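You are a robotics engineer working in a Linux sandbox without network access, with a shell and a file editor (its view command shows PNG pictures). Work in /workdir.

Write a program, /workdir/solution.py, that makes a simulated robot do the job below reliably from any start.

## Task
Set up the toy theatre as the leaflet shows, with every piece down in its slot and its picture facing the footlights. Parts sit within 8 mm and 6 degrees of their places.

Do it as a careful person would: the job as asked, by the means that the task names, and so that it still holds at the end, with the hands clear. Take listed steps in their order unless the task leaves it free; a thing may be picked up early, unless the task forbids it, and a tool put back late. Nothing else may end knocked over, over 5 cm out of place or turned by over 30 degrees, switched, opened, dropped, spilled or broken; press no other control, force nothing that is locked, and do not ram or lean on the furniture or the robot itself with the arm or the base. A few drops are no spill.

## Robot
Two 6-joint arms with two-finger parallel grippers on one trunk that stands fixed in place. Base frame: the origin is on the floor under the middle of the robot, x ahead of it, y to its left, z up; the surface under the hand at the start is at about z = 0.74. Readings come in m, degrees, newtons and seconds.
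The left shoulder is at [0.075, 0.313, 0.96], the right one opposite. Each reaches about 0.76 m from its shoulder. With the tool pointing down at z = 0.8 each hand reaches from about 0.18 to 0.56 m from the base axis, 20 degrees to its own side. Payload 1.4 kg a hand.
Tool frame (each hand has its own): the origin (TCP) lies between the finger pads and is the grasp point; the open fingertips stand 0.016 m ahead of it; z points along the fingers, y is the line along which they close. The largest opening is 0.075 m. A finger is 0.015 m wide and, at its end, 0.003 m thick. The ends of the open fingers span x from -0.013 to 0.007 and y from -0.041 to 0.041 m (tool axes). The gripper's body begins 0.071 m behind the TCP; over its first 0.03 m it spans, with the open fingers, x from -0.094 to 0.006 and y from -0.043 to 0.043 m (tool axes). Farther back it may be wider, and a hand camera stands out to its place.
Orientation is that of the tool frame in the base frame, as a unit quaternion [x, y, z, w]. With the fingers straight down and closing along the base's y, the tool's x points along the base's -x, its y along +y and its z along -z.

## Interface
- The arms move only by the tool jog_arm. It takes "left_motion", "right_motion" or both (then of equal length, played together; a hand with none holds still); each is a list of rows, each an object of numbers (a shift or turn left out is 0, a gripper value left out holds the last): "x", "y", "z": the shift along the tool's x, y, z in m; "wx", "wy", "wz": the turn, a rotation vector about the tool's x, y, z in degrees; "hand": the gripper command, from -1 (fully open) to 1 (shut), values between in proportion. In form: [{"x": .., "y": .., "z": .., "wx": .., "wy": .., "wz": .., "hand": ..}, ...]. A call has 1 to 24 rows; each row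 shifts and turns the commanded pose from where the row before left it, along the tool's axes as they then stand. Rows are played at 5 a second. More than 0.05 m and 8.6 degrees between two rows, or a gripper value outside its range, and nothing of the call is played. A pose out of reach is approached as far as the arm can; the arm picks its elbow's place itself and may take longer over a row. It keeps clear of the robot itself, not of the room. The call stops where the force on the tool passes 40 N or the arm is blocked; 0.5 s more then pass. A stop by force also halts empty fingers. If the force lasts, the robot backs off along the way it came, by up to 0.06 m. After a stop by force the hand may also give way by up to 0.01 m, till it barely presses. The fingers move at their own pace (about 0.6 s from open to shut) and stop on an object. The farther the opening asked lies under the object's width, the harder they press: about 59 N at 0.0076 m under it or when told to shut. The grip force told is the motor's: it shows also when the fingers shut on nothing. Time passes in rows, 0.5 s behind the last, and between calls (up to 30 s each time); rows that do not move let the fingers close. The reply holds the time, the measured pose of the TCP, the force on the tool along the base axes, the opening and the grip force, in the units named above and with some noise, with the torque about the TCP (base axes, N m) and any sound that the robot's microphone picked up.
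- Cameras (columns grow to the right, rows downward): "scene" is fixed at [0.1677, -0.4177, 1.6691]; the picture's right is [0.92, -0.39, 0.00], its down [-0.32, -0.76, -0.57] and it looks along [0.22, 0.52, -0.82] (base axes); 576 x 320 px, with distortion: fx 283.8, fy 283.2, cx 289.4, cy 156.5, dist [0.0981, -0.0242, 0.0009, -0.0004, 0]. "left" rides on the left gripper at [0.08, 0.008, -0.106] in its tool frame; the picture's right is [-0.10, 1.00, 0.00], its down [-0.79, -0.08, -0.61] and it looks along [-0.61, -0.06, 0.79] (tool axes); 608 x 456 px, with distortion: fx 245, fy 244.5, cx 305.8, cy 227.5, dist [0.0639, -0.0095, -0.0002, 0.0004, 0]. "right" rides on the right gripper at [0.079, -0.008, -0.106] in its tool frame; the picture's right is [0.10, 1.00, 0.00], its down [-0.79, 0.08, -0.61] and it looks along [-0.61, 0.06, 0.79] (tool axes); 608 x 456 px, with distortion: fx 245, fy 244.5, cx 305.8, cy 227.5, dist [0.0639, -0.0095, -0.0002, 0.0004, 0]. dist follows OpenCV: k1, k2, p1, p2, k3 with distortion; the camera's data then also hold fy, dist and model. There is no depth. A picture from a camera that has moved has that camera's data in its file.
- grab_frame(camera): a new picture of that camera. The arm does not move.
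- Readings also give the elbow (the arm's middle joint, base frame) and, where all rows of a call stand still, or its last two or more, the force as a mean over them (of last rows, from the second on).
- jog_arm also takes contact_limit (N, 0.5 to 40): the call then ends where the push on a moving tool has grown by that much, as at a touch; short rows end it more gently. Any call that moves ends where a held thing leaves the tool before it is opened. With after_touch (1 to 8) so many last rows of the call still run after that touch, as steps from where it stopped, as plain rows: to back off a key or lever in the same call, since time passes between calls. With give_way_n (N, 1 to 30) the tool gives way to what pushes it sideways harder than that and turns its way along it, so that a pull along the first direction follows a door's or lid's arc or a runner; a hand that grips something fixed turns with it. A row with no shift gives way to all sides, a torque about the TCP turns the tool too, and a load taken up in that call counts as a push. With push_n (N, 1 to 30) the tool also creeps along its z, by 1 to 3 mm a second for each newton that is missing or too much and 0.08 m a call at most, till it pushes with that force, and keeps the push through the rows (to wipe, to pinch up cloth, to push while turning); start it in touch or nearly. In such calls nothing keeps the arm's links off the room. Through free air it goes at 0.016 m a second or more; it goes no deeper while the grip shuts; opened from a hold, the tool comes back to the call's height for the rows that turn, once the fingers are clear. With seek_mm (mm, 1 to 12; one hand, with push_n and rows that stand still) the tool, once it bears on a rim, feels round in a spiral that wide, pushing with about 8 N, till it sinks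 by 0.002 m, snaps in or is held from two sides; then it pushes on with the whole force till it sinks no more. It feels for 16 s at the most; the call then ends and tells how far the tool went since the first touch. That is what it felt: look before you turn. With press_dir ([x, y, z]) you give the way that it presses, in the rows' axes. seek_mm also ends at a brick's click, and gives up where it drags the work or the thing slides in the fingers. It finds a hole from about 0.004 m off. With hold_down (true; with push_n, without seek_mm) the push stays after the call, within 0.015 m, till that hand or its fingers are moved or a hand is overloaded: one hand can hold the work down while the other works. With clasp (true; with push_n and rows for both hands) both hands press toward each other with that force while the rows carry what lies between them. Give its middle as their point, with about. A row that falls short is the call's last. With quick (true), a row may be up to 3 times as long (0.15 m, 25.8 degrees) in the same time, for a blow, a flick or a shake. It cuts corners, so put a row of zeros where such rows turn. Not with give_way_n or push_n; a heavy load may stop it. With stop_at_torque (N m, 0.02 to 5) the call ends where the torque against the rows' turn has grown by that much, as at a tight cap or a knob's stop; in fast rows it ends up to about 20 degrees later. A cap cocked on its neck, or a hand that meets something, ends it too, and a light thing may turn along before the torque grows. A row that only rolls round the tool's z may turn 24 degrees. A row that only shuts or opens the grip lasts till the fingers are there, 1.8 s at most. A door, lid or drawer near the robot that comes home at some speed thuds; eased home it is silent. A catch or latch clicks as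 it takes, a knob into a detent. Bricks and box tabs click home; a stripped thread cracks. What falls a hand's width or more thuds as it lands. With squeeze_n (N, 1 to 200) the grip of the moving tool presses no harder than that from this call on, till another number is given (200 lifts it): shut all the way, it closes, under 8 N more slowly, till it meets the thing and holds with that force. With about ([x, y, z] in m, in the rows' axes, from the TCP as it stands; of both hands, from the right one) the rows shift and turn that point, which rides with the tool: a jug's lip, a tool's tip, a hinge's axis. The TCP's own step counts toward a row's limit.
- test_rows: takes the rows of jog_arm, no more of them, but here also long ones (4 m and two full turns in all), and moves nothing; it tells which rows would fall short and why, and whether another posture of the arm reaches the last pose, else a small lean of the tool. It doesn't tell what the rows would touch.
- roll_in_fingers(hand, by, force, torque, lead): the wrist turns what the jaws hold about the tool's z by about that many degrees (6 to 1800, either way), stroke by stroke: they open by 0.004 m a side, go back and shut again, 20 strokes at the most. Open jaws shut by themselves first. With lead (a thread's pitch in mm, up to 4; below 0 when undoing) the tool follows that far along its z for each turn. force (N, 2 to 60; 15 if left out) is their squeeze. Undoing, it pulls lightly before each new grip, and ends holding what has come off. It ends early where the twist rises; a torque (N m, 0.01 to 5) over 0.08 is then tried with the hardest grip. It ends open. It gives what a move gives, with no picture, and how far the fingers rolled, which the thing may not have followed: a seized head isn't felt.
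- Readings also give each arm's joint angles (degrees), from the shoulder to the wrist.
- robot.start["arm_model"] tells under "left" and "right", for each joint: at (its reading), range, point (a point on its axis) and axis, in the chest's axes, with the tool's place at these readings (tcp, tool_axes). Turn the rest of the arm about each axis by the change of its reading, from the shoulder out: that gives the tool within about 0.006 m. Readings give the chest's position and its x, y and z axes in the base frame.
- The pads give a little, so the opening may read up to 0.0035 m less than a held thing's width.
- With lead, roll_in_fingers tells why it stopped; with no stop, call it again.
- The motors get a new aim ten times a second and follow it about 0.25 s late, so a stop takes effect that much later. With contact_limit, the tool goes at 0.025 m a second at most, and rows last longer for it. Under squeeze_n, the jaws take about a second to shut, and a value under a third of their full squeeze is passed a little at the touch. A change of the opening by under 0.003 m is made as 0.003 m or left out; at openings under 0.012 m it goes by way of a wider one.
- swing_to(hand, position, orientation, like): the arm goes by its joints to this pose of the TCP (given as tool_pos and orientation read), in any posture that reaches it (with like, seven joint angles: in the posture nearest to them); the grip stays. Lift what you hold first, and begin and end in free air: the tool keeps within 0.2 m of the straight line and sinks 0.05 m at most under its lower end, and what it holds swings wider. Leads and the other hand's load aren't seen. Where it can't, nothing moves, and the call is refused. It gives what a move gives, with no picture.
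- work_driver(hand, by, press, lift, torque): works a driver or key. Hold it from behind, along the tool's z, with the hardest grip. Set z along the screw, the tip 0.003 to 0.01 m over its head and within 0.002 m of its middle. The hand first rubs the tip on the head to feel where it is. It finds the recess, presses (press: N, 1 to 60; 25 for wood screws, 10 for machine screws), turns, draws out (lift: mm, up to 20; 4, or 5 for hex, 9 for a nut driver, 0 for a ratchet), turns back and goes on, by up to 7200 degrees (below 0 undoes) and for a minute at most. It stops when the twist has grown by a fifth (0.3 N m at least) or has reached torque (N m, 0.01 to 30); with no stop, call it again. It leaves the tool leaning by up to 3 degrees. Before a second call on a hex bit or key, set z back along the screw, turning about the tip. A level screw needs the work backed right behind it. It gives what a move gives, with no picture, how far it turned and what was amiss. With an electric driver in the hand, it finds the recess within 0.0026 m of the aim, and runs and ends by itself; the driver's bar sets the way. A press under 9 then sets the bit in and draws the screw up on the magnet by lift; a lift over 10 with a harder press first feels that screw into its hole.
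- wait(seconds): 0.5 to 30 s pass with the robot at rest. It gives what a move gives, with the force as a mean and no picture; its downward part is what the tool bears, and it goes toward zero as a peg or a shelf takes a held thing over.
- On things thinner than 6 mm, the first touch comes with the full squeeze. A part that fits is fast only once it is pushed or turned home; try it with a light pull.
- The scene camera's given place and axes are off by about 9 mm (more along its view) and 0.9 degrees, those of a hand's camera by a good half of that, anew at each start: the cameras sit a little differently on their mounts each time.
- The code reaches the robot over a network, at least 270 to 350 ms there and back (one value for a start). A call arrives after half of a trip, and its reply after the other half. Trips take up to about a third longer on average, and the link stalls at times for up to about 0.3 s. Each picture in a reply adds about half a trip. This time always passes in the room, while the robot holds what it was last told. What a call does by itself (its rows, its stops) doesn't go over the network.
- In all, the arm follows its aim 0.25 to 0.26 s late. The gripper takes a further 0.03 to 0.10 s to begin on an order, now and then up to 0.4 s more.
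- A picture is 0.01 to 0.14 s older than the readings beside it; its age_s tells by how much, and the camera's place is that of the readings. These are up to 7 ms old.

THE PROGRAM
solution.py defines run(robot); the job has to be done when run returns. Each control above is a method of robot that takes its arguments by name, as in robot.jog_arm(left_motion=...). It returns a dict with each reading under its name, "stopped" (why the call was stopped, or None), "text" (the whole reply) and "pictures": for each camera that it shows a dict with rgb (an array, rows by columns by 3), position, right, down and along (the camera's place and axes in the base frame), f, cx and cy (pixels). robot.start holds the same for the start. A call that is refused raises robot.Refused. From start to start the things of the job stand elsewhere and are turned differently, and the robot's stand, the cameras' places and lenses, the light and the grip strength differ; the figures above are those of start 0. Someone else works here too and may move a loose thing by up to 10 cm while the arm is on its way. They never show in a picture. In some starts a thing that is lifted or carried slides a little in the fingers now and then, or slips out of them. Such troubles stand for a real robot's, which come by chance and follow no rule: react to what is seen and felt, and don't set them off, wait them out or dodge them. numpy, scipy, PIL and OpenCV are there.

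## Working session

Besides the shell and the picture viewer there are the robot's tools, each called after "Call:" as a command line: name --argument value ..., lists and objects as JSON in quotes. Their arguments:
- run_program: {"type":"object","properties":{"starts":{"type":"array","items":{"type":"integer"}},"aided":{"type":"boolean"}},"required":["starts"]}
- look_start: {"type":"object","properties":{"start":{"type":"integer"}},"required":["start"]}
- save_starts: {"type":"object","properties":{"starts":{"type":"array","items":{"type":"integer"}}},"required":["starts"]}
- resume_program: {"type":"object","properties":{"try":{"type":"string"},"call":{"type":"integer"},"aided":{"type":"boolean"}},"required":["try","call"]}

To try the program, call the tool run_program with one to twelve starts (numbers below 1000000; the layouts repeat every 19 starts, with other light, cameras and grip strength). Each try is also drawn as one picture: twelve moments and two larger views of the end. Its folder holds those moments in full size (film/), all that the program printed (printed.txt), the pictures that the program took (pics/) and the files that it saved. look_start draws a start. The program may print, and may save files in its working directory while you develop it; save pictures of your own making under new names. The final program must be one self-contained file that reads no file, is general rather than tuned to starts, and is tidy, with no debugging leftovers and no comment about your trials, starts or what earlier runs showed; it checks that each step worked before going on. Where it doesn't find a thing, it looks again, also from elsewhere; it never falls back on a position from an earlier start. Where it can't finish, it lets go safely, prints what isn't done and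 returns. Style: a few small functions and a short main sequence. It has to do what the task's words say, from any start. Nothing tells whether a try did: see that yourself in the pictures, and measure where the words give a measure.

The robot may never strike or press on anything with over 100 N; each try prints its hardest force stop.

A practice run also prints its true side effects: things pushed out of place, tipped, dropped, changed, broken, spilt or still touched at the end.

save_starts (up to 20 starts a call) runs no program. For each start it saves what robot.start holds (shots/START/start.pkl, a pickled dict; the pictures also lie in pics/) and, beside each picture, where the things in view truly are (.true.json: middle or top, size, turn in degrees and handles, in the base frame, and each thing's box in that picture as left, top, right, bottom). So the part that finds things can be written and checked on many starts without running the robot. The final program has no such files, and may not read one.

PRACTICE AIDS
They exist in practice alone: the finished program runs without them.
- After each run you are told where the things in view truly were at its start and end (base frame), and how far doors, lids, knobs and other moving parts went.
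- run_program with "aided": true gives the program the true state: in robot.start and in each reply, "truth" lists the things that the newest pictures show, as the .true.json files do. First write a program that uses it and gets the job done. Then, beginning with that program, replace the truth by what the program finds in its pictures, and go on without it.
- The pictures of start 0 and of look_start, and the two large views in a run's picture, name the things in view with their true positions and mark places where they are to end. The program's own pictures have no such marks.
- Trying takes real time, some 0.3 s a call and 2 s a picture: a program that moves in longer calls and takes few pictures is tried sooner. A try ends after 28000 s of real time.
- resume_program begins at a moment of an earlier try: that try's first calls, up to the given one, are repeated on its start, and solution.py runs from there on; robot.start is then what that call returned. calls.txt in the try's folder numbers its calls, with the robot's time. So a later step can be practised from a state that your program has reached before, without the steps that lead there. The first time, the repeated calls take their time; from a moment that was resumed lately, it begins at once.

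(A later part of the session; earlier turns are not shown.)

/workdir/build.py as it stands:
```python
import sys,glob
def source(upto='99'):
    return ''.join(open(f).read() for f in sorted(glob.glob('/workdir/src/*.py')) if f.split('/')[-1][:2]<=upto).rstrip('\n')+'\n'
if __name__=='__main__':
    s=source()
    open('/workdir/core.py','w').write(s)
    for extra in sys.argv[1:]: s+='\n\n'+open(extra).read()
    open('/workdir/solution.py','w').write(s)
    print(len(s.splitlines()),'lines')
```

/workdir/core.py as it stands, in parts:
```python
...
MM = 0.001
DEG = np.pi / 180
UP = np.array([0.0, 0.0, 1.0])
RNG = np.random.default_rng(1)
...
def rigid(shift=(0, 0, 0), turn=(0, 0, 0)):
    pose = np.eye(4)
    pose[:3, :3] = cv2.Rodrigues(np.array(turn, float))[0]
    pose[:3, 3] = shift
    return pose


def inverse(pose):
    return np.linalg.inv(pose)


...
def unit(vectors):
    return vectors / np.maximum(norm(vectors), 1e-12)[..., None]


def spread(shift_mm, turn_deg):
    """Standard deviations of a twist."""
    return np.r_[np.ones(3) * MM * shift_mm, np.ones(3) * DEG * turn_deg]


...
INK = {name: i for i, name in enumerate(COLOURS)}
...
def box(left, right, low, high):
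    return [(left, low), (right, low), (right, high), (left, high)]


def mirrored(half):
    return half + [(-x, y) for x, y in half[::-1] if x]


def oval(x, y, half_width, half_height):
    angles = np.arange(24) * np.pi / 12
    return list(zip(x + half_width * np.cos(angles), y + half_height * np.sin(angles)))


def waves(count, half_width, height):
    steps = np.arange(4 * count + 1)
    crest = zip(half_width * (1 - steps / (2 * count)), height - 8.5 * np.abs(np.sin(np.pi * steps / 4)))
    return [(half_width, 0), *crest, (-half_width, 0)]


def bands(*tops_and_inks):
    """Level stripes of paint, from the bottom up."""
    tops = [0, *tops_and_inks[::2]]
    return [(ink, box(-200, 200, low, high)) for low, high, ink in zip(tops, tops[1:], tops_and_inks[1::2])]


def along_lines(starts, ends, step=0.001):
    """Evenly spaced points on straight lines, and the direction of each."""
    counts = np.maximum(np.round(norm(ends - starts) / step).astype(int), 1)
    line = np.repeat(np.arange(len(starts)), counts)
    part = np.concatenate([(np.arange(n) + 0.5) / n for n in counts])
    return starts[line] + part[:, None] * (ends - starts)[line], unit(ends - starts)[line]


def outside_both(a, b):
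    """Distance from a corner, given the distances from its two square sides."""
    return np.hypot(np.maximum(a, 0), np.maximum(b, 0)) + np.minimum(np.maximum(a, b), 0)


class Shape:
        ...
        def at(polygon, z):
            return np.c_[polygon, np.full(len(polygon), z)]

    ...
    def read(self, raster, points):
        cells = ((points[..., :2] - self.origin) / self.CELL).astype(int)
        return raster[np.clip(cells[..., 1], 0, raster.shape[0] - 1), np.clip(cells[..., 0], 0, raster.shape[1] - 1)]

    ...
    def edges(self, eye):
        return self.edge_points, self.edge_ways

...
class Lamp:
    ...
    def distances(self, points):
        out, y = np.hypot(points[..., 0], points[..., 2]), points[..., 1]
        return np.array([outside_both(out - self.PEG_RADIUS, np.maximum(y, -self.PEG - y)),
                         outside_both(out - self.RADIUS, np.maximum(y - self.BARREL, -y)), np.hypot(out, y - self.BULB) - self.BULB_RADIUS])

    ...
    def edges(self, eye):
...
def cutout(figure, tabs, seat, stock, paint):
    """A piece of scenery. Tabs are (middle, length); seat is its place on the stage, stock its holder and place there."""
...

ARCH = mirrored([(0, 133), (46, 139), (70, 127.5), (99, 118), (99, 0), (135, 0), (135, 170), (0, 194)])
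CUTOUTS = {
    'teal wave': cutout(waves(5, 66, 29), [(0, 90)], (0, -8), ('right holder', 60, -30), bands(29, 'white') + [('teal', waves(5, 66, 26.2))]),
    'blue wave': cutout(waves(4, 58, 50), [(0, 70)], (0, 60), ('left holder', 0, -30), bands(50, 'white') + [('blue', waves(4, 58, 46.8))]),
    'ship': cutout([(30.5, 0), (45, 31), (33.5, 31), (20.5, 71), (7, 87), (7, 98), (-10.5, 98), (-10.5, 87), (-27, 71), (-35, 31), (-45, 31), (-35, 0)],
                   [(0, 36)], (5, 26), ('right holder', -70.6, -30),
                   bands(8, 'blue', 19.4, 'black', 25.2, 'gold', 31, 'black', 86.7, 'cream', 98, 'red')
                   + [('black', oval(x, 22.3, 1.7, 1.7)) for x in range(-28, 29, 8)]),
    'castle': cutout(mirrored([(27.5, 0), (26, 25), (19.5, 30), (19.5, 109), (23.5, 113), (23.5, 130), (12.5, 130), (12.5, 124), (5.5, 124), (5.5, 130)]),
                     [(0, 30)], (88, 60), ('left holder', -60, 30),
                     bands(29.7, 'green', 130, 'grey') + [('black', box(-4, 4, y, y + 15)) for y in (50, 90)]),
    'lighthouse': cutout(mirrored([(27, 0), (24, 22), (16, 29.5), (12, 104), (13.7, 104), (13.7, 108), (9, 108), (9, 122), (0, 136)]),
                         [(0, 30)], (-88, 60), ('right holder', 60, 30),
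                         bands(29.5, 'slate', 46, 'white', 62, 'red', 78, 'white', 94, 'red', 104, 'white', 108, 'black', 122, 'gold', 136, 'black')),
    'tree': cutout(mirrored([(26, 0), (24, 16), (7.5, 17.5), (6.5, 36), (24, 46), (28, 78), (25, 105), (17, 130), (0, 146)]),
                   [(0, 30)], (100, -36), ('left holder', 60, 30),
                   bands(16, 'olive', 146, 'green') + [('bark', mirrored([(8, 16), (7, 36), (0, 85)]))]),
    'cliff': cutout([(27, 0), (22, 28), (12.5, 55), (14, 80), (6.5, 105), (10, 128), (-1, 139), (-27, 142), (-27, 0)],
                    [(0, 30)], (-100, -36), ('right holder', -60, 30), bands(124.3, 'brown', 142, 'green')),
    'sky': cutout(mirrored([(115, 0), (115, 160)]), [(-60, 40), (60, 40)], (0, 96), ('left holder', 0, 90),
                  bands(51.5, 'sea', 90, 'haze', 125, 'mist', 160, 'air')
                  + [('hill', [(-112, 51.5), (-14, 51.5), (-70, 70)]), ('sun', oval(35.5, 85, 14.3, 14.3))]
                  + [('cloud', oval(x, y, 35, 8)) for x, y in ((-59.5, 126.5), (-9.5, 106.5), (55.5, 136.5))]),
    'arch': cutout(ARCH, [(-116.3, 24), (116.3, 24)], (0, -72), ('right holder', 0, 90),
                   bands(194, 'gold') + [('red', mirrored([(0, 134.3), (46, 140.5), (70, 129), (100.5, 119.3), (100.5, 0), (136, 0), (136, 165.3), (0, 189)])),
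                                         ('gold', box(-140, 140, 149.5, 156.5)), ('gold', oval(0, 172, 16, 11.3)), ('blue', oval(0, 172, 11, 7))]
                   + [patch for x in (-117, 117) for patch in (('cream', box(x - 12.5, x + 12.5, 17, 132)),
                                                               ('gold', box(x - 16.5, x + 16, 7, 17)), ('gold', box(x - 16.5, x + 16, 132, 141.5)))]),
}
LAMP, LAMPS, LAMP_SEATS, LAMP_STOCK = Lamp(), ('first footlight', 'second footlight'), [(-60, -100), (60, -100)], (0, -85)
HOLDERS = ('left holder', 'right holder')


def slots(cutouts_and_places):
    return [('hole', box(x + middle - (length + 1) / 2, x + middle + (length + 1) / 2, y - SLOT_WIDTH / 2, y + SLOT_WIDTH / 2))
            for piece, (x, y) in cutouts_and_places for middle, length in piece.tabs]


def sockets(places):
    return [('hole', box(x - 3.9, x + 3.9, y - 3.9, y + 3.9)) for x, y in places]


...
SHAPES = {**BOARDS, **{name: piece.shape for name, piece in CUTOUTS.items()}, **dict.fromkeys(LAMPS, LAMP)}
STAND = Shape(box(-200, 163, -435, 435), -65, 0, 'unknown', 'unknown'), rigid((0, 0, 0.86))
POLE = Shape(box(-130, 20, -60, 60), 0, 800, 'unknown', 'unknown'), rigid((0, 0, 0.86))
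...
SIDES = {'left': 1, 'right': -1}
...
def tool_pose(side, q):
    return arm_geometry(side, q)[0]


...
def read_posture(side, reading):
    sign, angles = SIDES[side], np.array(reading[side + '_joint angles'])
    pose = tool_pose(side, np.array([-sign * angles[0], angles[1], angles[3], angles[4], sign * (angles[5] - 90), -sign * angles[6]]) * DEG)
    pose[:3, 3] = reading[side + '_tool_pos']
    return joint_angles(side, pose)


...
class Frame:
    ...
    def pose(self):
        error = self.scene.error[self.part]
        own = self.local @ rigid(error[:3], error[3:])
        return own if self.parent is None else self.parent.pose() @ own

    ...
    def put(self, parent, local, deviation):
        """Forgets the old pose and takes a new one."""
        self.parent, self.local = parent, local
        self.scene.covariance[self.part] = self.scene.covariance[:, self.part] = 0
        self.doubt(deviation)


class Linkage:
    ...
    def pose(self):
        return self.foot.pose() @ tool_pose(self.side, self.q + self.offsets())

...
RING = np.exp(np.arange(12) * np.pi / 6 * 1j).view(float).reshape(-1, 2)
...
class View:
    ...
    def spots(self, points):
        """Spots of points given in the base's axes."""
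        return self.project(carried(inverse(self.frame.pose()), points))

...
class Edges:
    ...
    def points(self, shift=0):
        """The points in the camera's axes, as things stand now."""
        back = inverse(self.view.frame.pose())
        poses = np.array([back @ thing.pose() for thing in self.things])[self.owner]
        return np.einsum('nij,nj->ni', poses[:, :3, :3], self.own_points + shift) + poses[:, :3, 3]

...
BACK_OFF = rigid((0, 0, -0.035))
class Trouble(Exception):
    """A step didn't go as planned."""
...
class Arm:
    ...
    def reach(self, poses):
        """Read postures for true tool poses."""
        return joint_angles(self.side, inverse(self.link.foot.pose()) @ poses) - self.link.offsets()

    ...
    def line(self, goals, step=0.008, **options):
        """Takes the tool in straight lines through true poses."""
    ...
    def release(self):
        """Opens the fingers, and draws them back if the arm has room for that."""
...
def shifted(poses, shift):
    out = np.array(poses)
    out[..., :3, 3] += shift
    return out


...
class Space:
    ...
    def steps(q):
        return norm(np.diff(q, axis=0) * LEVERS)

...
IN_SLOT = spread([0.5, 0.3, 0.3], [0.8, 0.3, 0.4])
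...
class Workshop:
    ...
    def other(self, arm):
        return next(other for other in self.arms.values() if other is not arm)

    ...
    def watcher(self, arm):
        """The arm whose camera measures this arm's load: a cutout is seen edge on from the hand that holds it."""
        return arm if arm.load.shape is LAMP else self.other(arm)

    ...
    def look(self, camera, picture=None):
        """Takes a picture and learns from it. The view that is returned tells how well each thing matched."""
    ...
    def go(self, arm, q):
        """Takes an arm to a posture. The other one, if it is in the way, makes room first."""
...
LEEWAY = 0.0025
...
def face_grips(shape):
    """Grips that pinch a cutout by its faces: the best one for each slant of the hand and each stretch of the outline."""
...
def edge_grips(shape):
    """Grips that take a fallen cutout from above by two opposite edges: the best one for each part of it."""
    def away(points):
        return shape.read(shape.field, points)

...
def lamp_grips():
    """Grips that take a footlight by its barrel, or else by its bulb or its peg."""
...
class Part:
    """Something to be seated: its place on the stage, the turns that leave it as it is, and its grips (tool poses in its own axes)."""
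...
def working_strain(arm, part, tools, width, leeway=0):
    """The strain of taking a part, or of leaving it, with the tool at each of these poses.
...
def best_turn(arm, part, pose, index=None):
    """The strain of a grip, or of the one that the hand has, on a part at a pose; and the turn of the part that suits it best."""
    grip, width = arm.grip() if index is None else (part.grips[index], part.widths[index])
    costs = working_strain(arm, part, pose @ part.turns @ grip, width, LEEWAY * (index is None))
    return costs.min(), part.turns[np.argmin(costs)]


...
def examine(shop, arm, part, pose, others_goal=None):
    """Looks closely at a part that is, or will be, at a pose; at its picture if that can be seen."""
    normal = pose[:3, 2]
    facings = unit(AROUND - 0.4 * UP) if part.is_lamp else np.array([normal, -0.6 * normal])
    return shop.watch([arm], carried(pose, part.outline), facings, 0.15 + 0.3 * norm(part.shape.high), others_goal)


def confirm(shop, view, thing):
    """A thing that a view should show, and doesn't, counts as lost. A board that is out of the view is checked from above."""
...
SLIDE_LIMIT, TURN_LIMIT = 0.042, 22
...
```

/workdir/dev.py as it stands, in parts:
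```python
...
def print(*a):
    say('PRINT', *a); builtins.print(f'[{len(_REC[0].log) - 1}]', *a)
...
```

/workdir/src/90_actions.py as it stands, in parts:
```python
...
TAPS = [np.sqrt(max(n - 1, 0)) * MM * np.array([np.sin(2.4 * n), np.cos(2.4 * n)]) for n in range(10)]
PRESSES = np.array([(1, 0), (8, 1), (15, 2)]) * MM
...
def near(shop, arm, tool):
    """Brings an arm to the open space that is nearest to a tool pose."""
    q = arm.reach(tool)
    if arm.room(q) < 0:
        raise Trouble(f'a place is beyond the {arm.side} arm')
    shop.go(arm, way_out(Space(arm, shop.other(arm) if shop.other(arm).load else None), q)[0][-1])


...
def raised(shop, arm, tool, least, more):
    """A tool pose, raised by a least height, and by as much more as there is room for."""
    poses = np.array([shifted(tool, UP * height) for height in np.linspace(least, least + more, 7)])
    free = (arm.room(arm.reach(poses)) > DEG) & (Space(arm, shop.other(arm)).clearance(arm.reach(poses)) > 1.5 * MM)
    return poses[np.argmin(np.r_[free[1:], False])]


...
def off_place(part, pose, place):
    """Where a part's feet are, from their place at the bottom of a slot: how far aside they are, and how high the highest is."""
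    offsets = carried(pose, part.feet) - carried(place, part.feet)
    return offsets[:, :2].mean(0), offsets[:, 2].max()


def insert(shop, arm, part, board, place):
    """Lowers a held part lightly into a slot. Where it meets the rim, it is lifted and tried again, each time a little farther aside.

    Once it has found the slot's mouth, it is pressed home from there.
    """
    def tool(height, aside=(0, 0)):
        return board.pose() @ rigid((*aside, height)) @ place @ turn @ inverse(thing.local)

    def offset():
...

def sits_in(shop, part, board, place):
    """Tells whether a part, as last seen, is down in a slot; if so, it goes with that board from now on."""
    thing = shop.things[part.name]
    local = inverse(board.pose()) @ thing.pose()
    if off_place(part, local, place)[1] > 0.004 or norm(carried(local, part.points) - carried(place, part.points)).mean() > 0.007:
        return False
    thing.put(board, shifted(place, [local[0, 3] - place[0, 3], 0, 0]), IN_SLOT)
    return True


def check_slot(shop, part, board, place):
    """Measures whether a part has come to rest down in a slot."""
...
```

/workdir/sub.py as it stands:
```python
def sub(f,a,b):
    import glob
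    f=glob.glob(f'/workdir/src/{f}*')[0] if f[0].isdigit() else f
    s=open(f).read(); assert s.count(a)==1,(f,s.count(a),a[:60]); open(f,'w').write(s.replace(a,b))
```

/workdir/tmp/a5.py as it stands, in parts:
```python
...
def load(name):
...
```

```bash
cd /workdir && cp -r src tmp/src_025 && python3 - <<'EOF'
s=open('src/90_actions.py').read()
a,b=s.index('def insert(shop'),s.index('def sits_in(')
s=s[:a]+'''class Insertion:
    """A held part on its way into a slot. Heights are counted from where it sits at the bottom."""

    def __init__(self, shop, arm, part, board, place):
        self.shop, self.arm, self.part, self.board, self.place = shop, arm, part, board, place
        self.thing, self.watcher, self.rim = arm.load, shop.watcher(arm), part.depth
        self.turn = best_turn(arm, part, board.pose() @ place)[1]

    def tool(self, height, aside=(0, 0)):
        return self.board.pose() @ rigid((*aside, height)) @ self.place @ self.turn @ inverse(self.thing.local)

    def offset(self):
        return off_place(self.part, inverse(self.board.pose()) @ self.thing.pose(), self.place)

    def hovering(self):
        return raised(self.shop, self.arm, self.tool(self.rim), 0.003, 0.009)

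    def watch_from_aside(self):
        tool = self.tool(self.rim)
        return examine(self.shop, self.shop.other(self.arm), self.part, tool @ self.thing.local, self.arm.reach(tool))

    def approach(self):
        """Brings the part over the slot, and makes sure that both are where they are thought to be."""
        shop, arm = self.shop, self.arm
        near(shop, arm, self.hovering())
        view = shop.look(arm.side)
        if self.watcher is not arm:
            view = self.watch_from_aside()
            confirm(shop, view, self.thing)
        confirm(shop, view, self.board)
        if np.isinf(working_strain(arm, self.part, self.tool(0), arm.gap + MM, LEEWAY)):
            raise Trouble(f'the {self.part.name} has shifted in the fingers')
        shop.go(arm, arm.reach(self.hovering()))

    def lower(self, aside):
        """Measures once more just over the rim, and then aims only so deep that a miss is a light tap."""
        self.shop.look(self.arm.side)
        self.arm.line(self.tool(self.rim + 0.005, aside), 0.003)
        confirm(self.shop, self.shop.look(self.watcher.side), self.board)
        self.arm.line([self.tool(self.rim + 0.002, aside), self.tool(self.rim - 0.01, aside)], 0.003, free=False)

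    def press_home(self):
        """If the part has found the slot's mouth, presses it down with a growing wiggle. Tells whether it got to the bottom."""
        for lead, wiggle in PRESSES:
            self.shop.look(self.watcher.side)
            mouth, height = self.offset()
            if height > self.rim - 0.0016:
                return False
            self.arm.line([self.tool(z, mouth + wiggle * way) for z, way in zip(np.linspace(height, -lead, len(RING)), RING)], free=False)
            if self.offset()[1] < 0.004:
                return True
        return False

    def withdraw(self):
        self.arm.line(raised(self.shop, self.arm, self.arm.pose(), self.rim + 0.004 - self.offset()[1], 0.009), 0.004)


def insert(shop, arm, part, board, place):
    """Puts a held part into a slot. Where it meets the rim, it is lifted and tried again, each time a little farther aside."""
    insertion, drift = Insertion(shop, arm, part, board, place), np.zeros(2)
    insertion.approach()
    for count, spot in enumerate(TAPS):
        if part.is_lamp and count % 3 == 1:
            insertion.watch_from_aside()
        insertion.lower(spot - drift)
        if insertion.press_home():
            arm.load.put(board, place, IN_SLOT)
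            arm.release()
            return check_slot(shop, part, board, place)
        drift = np.clip(drift + 0.5 * (insertion.offset()[0] - spot), -0.008, 0.008)
        insertion.withdraw()
    arm.setbacks += 2
    raise Trouble(f'the {part.name} does not go into its slot')


'''+s[b:]
open('src/90_actions.py','w').write(s)
EOF
python3 build.py; awk 'length>139 {print FILENAME":"FNR": "$0}' src/*.py
```

```text
2413 lines
src/10_things.py:89:         points, ways = along_lines(np.vstack([at(self.outline, z) for z in faces]), np.vstack([at(np.roll(self.outline, 1, 0), z) for z in faces]))
src/10_things.py:148:                          outside_both(out - self.RADIUS, np.maximum(y - self.BARREL, -y)), np.hypot(out, y - self.BULB) - self.BULB_RADIUS])
src/10_things.py:175:             ink[near] = np.select([distances.argmin(0) == 2, points[:, 1] > self.BARREL - 0.01 * MM], [INK['bulb'], INK['brass_top']], INK['brass'])
src/10_things.py:191:     'teal wave': cutout(waves(5, 66, 29), [(0, 90)], (0, -8), ('right holder', 60, -30), bands(29, 'white') + [('teal', waves(5, 66, 26.2))]),
src/10_things.py:192:     'blue wave': cutout(waves(4, 58, 50), [(0, 70)], (0, 60), ('left holder', 0, -30), bands(50, 'white') + [('blue', waves(4, 58, 46.8))]),
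src/10_things.py:193:     'ship': cutout([(30.5, 0), (45, 31), (33.5, 31), (20.5, 71), (7, 87), (7, 98), (-10.5, 98), (-10.5, 87), (-27, 71), (-35, 31), (-45, 31), (-35, 0)],
src/10_things.py:197:     'castle': cutout(mirrored([(27.5, 0), (26, 25), (19.5, 30), (19.5, 109), (23.5, 113), (23.5, 130), (12.5, 130), (12.5, 124), (5.5, 124), (5.5, 130)]),
src/10_things.py:202:                          bands(29.5, 'slate', 46, 'white', 62, 'red', 78, 'white', 94, 'red', 104, 'white', 108, 'black', 122, 'gold', 136, 'black')),
src/10_things.py:213:                    bands(194, 'gold') + [('red', mirrored([(0, 134.3), (46, 140.5), (70, 129), (100.5, 119.3), (100.5, 0), (136, 0), (136, 165.3), (0, 189)])),
src/10_things.py:214:                                          ('gold', box(-140, 140, 149.5, 156.5)), ('gold', oval(0, 172, 16, 11.3)), ('blue', oval(0, 172, 11, 7))]
src/10_things.py:216:                                                                ('gold', box(x - 16.5, x + 16, 7, 17)), ('gold', box(x - 16.5, x + 16, 132, 141.5)))]),
src/20_arm.py:21:     one = np.array([(-46, 2, -30.4), (-18.4, 0.4, 1.4), (-5.3, 0.3, 15.6), (4.5, 0.5, 16), (6.1, 2.7, 16.1), (5.9, 7.9, -11.5), (6.7, 23.1, -50.4)])
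src/20_arm.py:109:     pose = tool_pose(side, np.array([-sign * angles[0], angles[1], angles[3], angles[4], sign * (angles[5] - 90), -sign * angles[6]]) * DEG)
src/40_vision.py:230:         scores = ((found - 0.35) * view.clear.ravel()[cells]) @ edges.weights[few] / edges.weights[few].sum() - 0.003 * (guesses ** 2).sum(1)
src/40_vision.py:233:         guesses = np.vstack([best, np.repeat(best, 20, 0) + RNG.standard_normal((800, len(pixels))) * np.minimum(0.6, 0.6 * reach / pixels)])
src/60_paths.py:26:         self.solids = [(thing.shape, thing.pose()) for thing in arm.scene.things.values() if thing not in (without, arm.load)] + [STAND, POLE]
src/80_grips.py:48:     middles, ways, widths = (spots[:, None] + spots) / 2, unit(spots[:, None] - spots), cdist(spots, spots) - away(spots)[:, None] - away(spots)
src/80_grips.py:51:     pairs = np.argwhere((np.minimum(square, square.T) > 0.95) & (widths > 0.012) & (widths < 0.067) & (away(middles) < -0.004) & (faults < 11))
src/80_grips.py:93:         self.grips, self.faults, self.widths = map(np.array, zip(*(lamp_grips() if self.is_lamp else face_grips(self.shape) + edge_grips(self.shape))))
src/80_grips.py:141:     poses = [shifted(tools, UP * leeway), shifted(tools, UP * (part.depth + 0.008 - 2 * leeway)), tools @ shifted(BACK_OFF, 6 * leeway * UP)]
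src/84_fallen.py:88:         steps = RNG.standard_normal((len(poses), 10, 6)) * spread(8, 10) * size * RNG.uniform(size=(len(poses), 10, 1)) * (np.arange(10) > 0)[:, None]
src/90_actions.py:328:     shifts = [np.zeros(3)] + [size * SLIDE_LIMIT * np.array([-np.cos(a), np.sin(a), 0]) for size in (0.5, 1) for a in np.arange(-2, 3) * 35 * DEG]
src/99_main.py:69:     return [part for part, thing in zip(parts, things) if max((view.shares[thing] for view in views if thing in view.shares), default=1) < 0.4]
```

```bash
cd /workdir && cp core.py tmp/core_before.py && python3 - <<'EOF'
from sub import sub
sub('10','''        points, ways = along_lines(np.vstack([at(self.outline, z) for z in faces]), np.vstack([at(np.roll(self.outline, 1, 0), z) for z in faces]))''',
'''        points, ways = along_lines(*(np.vstack([at(ends, z) for z in faces]) for ends in (self.outline, np.roll(self.outline, 1, 0))))''')
sub('10','''                         outside_both(out - self.RADIUS, np.maximum(y - self.BARREL, -y)), np.hypot(''','''                         outside_both(out - self.RADIUS, np.maximum(y - self.BARREL, -y)),
                         np.hypot(''')
sub('10','''            ink[near] = np.select([distances.argmin(0) == 2, points[:, 1] > self.BARREL - 0.01 * MM], [INK['bulb'], INK['brass_top']], INK['brass'])''',
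'''            on_bulb, on_top = distances.argmin(0) == 2, points[:, 1] > self.BARREL - 0.01 * MM
            ink[near] = np.select([on_bulb, on_top], [INK['bulb'], INK['brass_top']], INK['brass'])''')
s=open('src/10_things.py').read()
a,b=s.index('ARCH = mirrored'),s.index('LAMP, LAMPS, LAMP_SEATS')
s=s[:a]+'''CUTOUTS = {
    'teal wave': cutout(
        waves(5, 66, 29), [(0, 90)], (0, -8), ('right holder', 60, -30),
        bands(29, 'white') + [('teal', waves(5, 66, 26.2))]),
    'blue wave': cutout(
        waves(4, 58, 50), [(0, 70)], (0, 60), ('left holder', 0, -30),
        bands(50, 'white') + [('blue', waves(4, 58, 46.8))]),
    'ship': cutout(
        [(30.5, 0), (45, 31), (33.5, 31), (20.5, 71), (7, 87), (7, 98), (-10.5, 98), (-10.5, 87), (-27, 71), (-35, 31), (-45, 31),
         (-35, 0)],
        [(0, 36)], (5, 26), ('right holder', -70.6, -30),
        bands(8, 'blue', 19.4, 'black', 25.2, 'gold', 31, 'black', 86.7, 'cream', 98, 'red')
        + [('black', oval(x, 22.3, 1.7, 1.7)) for x in range(-28, 29, 8)]),
    'castle': cutout(
        mirrored([(27.5, 0), (26, 25), (19.5, 30), (19.5, 109), (23.5, 113), (23.5, 130), (12.5, 130), (12.5, 124), (5.5, 124),
                  (5.5, 130)]),
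        [(0, 30)], (88, 60), ('left holder', -60, 30),
        bands(29.7, 'green', 130, 'grey') + [('black', box(-4, 4, y, y + 15)) for y in (50, 90)]),
    'lighthouse': cutout(
        mirrored([(27, 0), (24, 22), (16, 29.5), (12, 104), (13.7, 104), (13.7, 108), (9, 108), (9, 122), (0, 136)]),
        [(0, 30)], (-88, 60), ('right holder', 60, 30),
        bands(29.5, 'slate', 46, 'white', 62, 'red', 78, 'white', 94, 'red', 104, 'white', 108, 'black', 122, 'gold', 136, 'black')),
    'tree': cutout(
        mirrored([(26, 0), (24, 16), (7.5, 17.5), (6.5, 36), (24, 46), (28, 78), (25, 105), (17, 130), (0, 146)]),
        [(0, 30)], (100, -36), ('left holder', 60, 30),
        bands(16, 'olive', 146, 'green') + [('bark', mirrored([(8, 16), (7, 36), (0, 85)]))]),
    'cliff': cutout(
        [(27, 0), (22, 28), (12.5, 55), (14, 80), (6.5, 105), (10, 128), (-1, 139), (-27, 142), (-27, 0)],
        [(0, 30)], (-100, -36), ('right holder', -60, 30),
        bands(124.3, 'brown', 142, 'green')),
    'sky': cutout(
        mirrored([(115, 0), (115, 160)]), [(-60, 40), (60, 40)], (0, 96), ('left holder', 0, 90),
        bands(51.5, 'sea', 90, 'haze', 125, 'mist', 160, 'air')
        + [('hill', [(-112, 51.5), (-14, 51.5), (-70, 70)]), ('sun', oval(35.5, 85, 14.3, 14.3))]
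        + [('cloud', oval(x, y, 35, 8)) for x, y in ((-59.5, 126.5), (-9.5, 106.5), (55.5, 136.5))]),
    'arch': cutout(
        mirrored([(0, 133), (46, 139), (70, 127.5), (99, 118), (99, 0), (135, 0), (135, 170), (0, 194)]),
        [(-116.3, 24), (116.3, 24)], (0, -72), ('right holder', 0, 90),
        bands(194, 'gold')
        + [('red', mirrored([(0, 134.3), (46, 140.5), (70, 129), (100.5, 119.3), (100.5, 0), (136, 0), (136, 165.3), (0, 189)])),
           ('gold', box(-140, 140, 149.5, 156.5)), ('gold', oval(0, 172, 16, 11.3)), ('blue', oval(0, 172, 11, 7))]
        + [(ink, box(x - left, x + right, low, high)) for x in (-117, 117) for ink, left, right, low, high
           in (('cream', 12.5, 12.5, 17, 132), ('gold', 16.5, 16, 7, 17), ('gold', 16.5, 16, 132, 141.5))]),
}
'''+s[b:]
open('src/10_things.py','w').write(s)
sub('20',"(6.1, 2.7, 16.1), (5.9, 7.9, -11.5), (6.7, 23.1, -50.4)])","(6.1, 2.7, 16.1),\n                    (5.9, 7.9, -11.5), (6.7, 23.1, -50.4)])")
sub('20','''    sign, angles = SIDES[side], np.array(reading[side + '_joint angles'])
    pose = tool_pose(side, np.array([-sign * angles[0], angles[1], angles[3], angles[4], sign * (angles[5] - 90), -sign * angles[6]]) * DEG)''',
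'''    sign, (swing, lift, _, bend, pitch, yaw, roll) = SIDES[side], reading[side + '_joint angles']
    pose = tool_pose(side, np.array([-sign * swing, lift, bend, pitch, sign * (yaw - 90), -sign * roll]) * DEG)''')
sub('40','''        scores = ((found - 0.35) * view.clear.ravel()[cells]) @ edges.weights[few] / edges.weights[few].sum() - 0.003 * (guesses ** 2).sum(1)
        ranked = guesses[np.argsort(-scores)]
        best = ranked[:40]
        guesses = np.vstack([best, np.repeat(best, 20, 0) + RNG.standard_normal((800, len(pixels))) * np.minimum(0.6, 0.6 * reach / pixels)])''',
'''        scores = ((found - 0.35) * view.clear.ravel()[cells]) @ edges.weights[few] / edges.weights[few].sum()
        ranked = guesses[np.argsort(0.003 * (guesses ** 2).sum(1) - scores)]
        scatter = RNG.standard_normal((800, len(pixels))) * np.minimum(0.6, 0.6 * reach / pixels)
        guesses = np.vstack([ranked[:40], np.repeat(ranked[:40], 20, 0) + scatter])''')
sub('60','''        self.solids = [(thing.shape, thing.pose()) for thing in arm.scene.things.values() if thing not in (without, arm.load)] + [STAND, POLE]''',
'''        self.solids = [(thing.shape, thing.pose()) for thing in arm.scene.things.values() if thing not in (without, arm.load)]
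        self.solids += [STAND, POLE]''')
sub('80','''    middles, ways, widths = (spots[:, None] + spots) / 2, unit(spots[:, None] - spots), cdist(spots, spots) - away(spots)[:, None] - away(spots)''',
'''    middles, ways = (spots[:, None] + spots) / 2, unit(spots[:, None] - spots)
    widths = cdist(spots, spots) - away(spots)[:, None] - away(spots)''')
sub('80','''    pairs = np.argwhere((np.minimum(square, square.T) > 0.95) & (widths > 0.012) & (widths < 0.067) & (away(middles) < -0.004) & (faults < 11))''',
'''    fitting = (np.minimum(square, square.T) > 0.95) & (widths > 0.012) & (widths < 0.067)
    pairs = np.argwhere(fitting & (away(middles) < -0.004) & (faults < 11))''')
sub('80','''        self.grips, self.faults, self.widths = map(np.array, zip(*(lamp_grips() if self.is_lamp else face_grips(self.shape) + edge_grips(self.shape))))''',
'''        grips = lamp_grips() if self.is_lamp else face_grips(self.shape) + edge_grips(self.shape)
        self.grips, self.faults, self.widths = map(np.array, zip(*grips))''')
sub('80','''    poses = [shifted(tools, UP * leeway), shifted(tools, UP * (part.depth + 0.008 - 2 * leeway)), tools @ shifted(BACK_OFF, 6 * leeway * UP)]''',
'''    poses = [shifted(tools, UP * height) for height in (leeway, part.depth + 0.008 - 2 * leeway)]
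    poses.append(tools @ shifted(BACK_OFF, 6 * leeway * UP))''')
sub('84','''        steps = RNG.standard_normal((len(poses), 10, 6)) * spread(8, 10) * size * RNG.uniform(size=(len(poses), 10, 1)) * (np.arange(10) > 0)[:, None]''',
'''        steps = RNG.standard_normal((len(poses), 10, 6)) * spread(8, 10) * size * RNG.uniform(size=(len(poses), 10, 1))
        steps[:, 0] = 0''')
sub('90','''    shifts = [np.zeros(3)] + [size * SLIDE_LIMIT * np.array([-np.cos(a), np.sin(a), 0]) for size in (0.5, 1) for a in np.arange(-2, 3) * 35 * DEG]''',
'''    ways = [np.array([-np.cos(heading), np.sin(heading), 0]) for heading in np.arange(-2, 3) * 35 * DEG]
    shifts = [np.zeros(3)] + [size * SLIDE_LIMIT * way for size in (0.5, 1) for way in ways]''')
sub('99','''    return [part for part, thing in zip(parts, things) if max((view.shares[thing] for view in views if thing in view.shares), default=1) < 0.4]''',
'''    shares = [max((view.shares[thing] for view in views if thing in view.shares), default=1) for thing in things]
    return [part for part, share in zip(parts, shares) if share < 0.4]''')
EOF
python3 build.py; awk 'length>139 {print FILENAME":"FNR": "$0}' src/*.py; python3 - <<'EOF'
import sys; sys.path.insert(0,'tmp')
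import core, core_before as B, numpy as np, pickle
for n in core.CUTOUTS:
    a,b=core.SHAPES[n],B.SHAPES[n]; print(n,(a.picture==b.picture).all(),np.allclose(a.edge_points,b.edge_points),core.CUTOUTS[n].seat==B.CUTOUTS[n].seat,core.CUTOUTS[n].stock==B.CUTOUTS[n].stock,np.allclose(core.Part(n,(0,0)).grips,B.Part(n,(0,0)).grips))
for n in core.BOARDS: print((core.SHAPES[n].picture==B.SHAPES[n].picture).all(),end=' ')
s=pickle.load(open('shots/3/start.pkl','rb')); print([np.allclose(core.read_posture(x,s),B.read_posture(x,s)) for x in core.SIDES])
EOF
cat oracle.py | head -70
```

```text
2439 lines
teal wave True True True True True
blue wave True True True True True
ship True True True True True
castle True True True True True
lighthouse True True True True True
tree True True True True True
cliff True True True True True
sky True True True True True
arch True True True True True
True True True True [True, True]
"""Planning test: kinematic robot, true poses instead of pictures."""
import os; os.environ['OMP_NUM_THREADS']=os.environ['OPENBLAS_NUM_THREADS']='1'
import truthlib, sys, os, shutil, pickle, json, build, numpy as np
from types import SimpleNamespace
class Refused(Exception): pass
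def go(S):
    seed=S//1000; R=np.random.default_rng(S); K=S%1000; s=S%100; d=f'/workdir/tmp/or{S}'; shutil.rmtree(d,ignore_errors=True); os.makedirs(d); os.chdir(d)
    C={}; exec(compile(build.source(),'core.py','exec'),C); g=SimpleNamespace(**C)
    start=pickle.load(open(f'/workdir/shots/{s}/start.pkl','rb'))
    things={}
    for c in ('scene','left','right'):
        for x in json.load(open(f'/workdir/shots/{s}/pics/000_{c}.true.json'))['things']: things[x['name'],tuple(x['centre'])]=x
    shops=[]
    class Mock:
        def __init__(m):
            m.Refused=Refused; m.start=start; m.r=dict(start); m.t=0
            m.T={c:g.tool_pose(c,g.read_posture(c,start)) for c in g.SIDES}
        def jog_arm(m,**k):
            for c in m.T:
                for row in k.get(c+'_motion',[]):
                    v=lambda n:row.get(n,0); m.t+=.2
                    m.T[c]=m.T[c]@g.rigid((v('x'),v('y'),v('z')),np.radians([v('wx'),v('wy'),v('wz')]))
                    if 'hand' in row: m.r[c+'_finger_gap']=max(W[0]-.001,(1-row['hand'])*.0375)
                if c+'_motion' not in k: continue
                T=m.T[c]@g.rigid(R.standard_normal(3)*.001*bool(seed),R.standard_normal(3)*.003*bool(seed)); q=np.degrees(g.joint_angles(c,T)); sg=g.SIDES[c]
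                m.r[c+'_joint angles']=[-sg*q[0],q[1],0,q[2],q[3],90+sg*q[4],-sg*q[5]]; m.r[c+'_tool_pos']=T[:3,3]
            m.t+=1; m.r.update(time_s=m.t,pictures={},text='',stopped=None); return dict(m.r)
    W=[0]; NOTE=[]; OFF={}; SEEN={}
    _grasp=C['grasp']
    def grasp(shop,arm,part,index,*a): W[0]=part.widths[index]; return _grasp(shop,arm,part,index,*a)
    C['grasp']=grasp
    g.Servo.lead=lambda self,ways:0*ways
    real_look=g.Workshop.look
    def look(shop,camera,picture=None):
        if picture is not None:
            real_look(shop,camera,picture)
            if camera=='right':
                truthlib.lamps(g,shop,s)
                if K>=100: NOTE.append(truthlib.disturb(g,shop,S))
                if seed:
                    C['RNG'].standard_normal(seed)
                    for a in shop.arms.values():
                        a.link.errors[:6]=R.standard_normal(6)*a.link.OFFSET*1.2; a.link.foot.local=g.rigid(R.standard_normal(3)*[.012,.008,.004])
        elif seed:
            for n in ('stage',*g.HOLDERS):
                t=shop.things[n]; back=OFF.get(n,np.zeros(3)); new=back*.8+R.standard_normal(3)*[1,1,0]*(.006 if R.uniform()<.02 else .0004); OFF[n]=new; t.local=g.shifted(t.local,new-back)
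            for a in shop.arms.values():
                if a.load and (camera==shop.watcher(a).side):
                    first=SEEN.get(a.side) is not a.load; SEEN[a.side]=a.load
                    big=R.uniform()<(.15 if first else .01); k=(4,6) if big else (1.5,.6) if first else (.2,.1)
                    if a.load.shape is g.LAMP: k=k[0]/2,k[1]
                    e=R.standard_normal(6)*g.spread([k[0],0,k[0]],[0,k[1],0]); a.load.local=g.rigid(e[:3],e[3:])@a.load.local
                if not a.load: SEEN[a.side]=None
        v=SimpleNamespace(shares={t:1. for t in shop.things.values()})
        if camera!='scene' and picture is None:
            arm=shop.arms[camera]; eye=(arm.pose()@arm.camera.local)
        return v
    g.Workshop.look=look
    _vp=C['viewpoint']
    def vp(*a):
        w,q=_vp(*a); C['say'](f'  viewpoint {a[0].arm.side} worth {w:.2f} . .'); return w,q
    C['viewpoint']=vp
    exec(compile(open('/workdir/dev.py').read(),'dev.py','exec'),C)
    import io,contextlib
    o=io.StringIO()
    with contextlib.redirect_stdout(o): C['run'](Mock())
    L=open('dev.txt').read().splitlines()
    ev=[' '.join(l.split()[2:]) for l in L if any(k in l for k in ('HAND_OVER','SLIDE','LAY_DOWN'))]
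    ins=[' '.join(l.split()[3:]) for l in L if 'INSERT' in l]; ev+=['REST '+a for a,b in zip(ins,ins[1:]) if a.split()[1]==b.split()[1]]
    vw=[l.split()[-3] for l in L if 'viewpoint' in l]
```

```bash
cd /workdir && ls && wc -l solution.py && cat build.py && (timeout 560 python3 oracle.py 7 12 2>&1 | tail -40)
```

```text
an10.py
an3.py
an4.py
an5.py
an6.py
an7.py
an8.py
an9.py
ba_stage.py
base.py
build.py
camlib.py
core.py
dev.py
dev_an.py
exp1.py
exp2.py
exp3.py
exp4.py
exphead.py
explore1.py
explore2.py
explore3.py
fingers_fit.py
lg.py
m4.py
mock.py
mont.py
oracle.py
outl.py
pics
reach.py
replay.py
runlib.py
runs
shots
solution.py
src
start0
sub.py
summ.py
t_feas.py
t_fing.py
t_glob.py
t_leaf.py
t_vis1.py
tmp
truthlib.py
viz.py
2439 solution.py
import sys,glob
def source(upto='99'):
    return ''.join(open(f).read() for f in sorted(glob.glob('/workdir/src/*.py')) if f.split('/')[-1][:2]<=upto).rstrip('\n')+'\n'
if __name__=='__main__':
    s=source()
    open('/workdir/core.py','w').write(s)
    for extra in sys.argv[1:]: s+='\n\n'+open(extra).read()
    open('/workdir/solution.py','w').write(s)
    print(len(s.splitlines()),'lines')
== 7 [] 446: H H R R R R | The theatre is set up.
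== 12 [] 370: R R | The theatre is set up.
```

```bash
cd /workdir && rm -rf tmp/src_026 && cp -r src tmp/src_026 && python3 build.py dev.py && python3 -c "import ast;ast.parse(open('solution.py').read())"
```

```text
2543 lines
```

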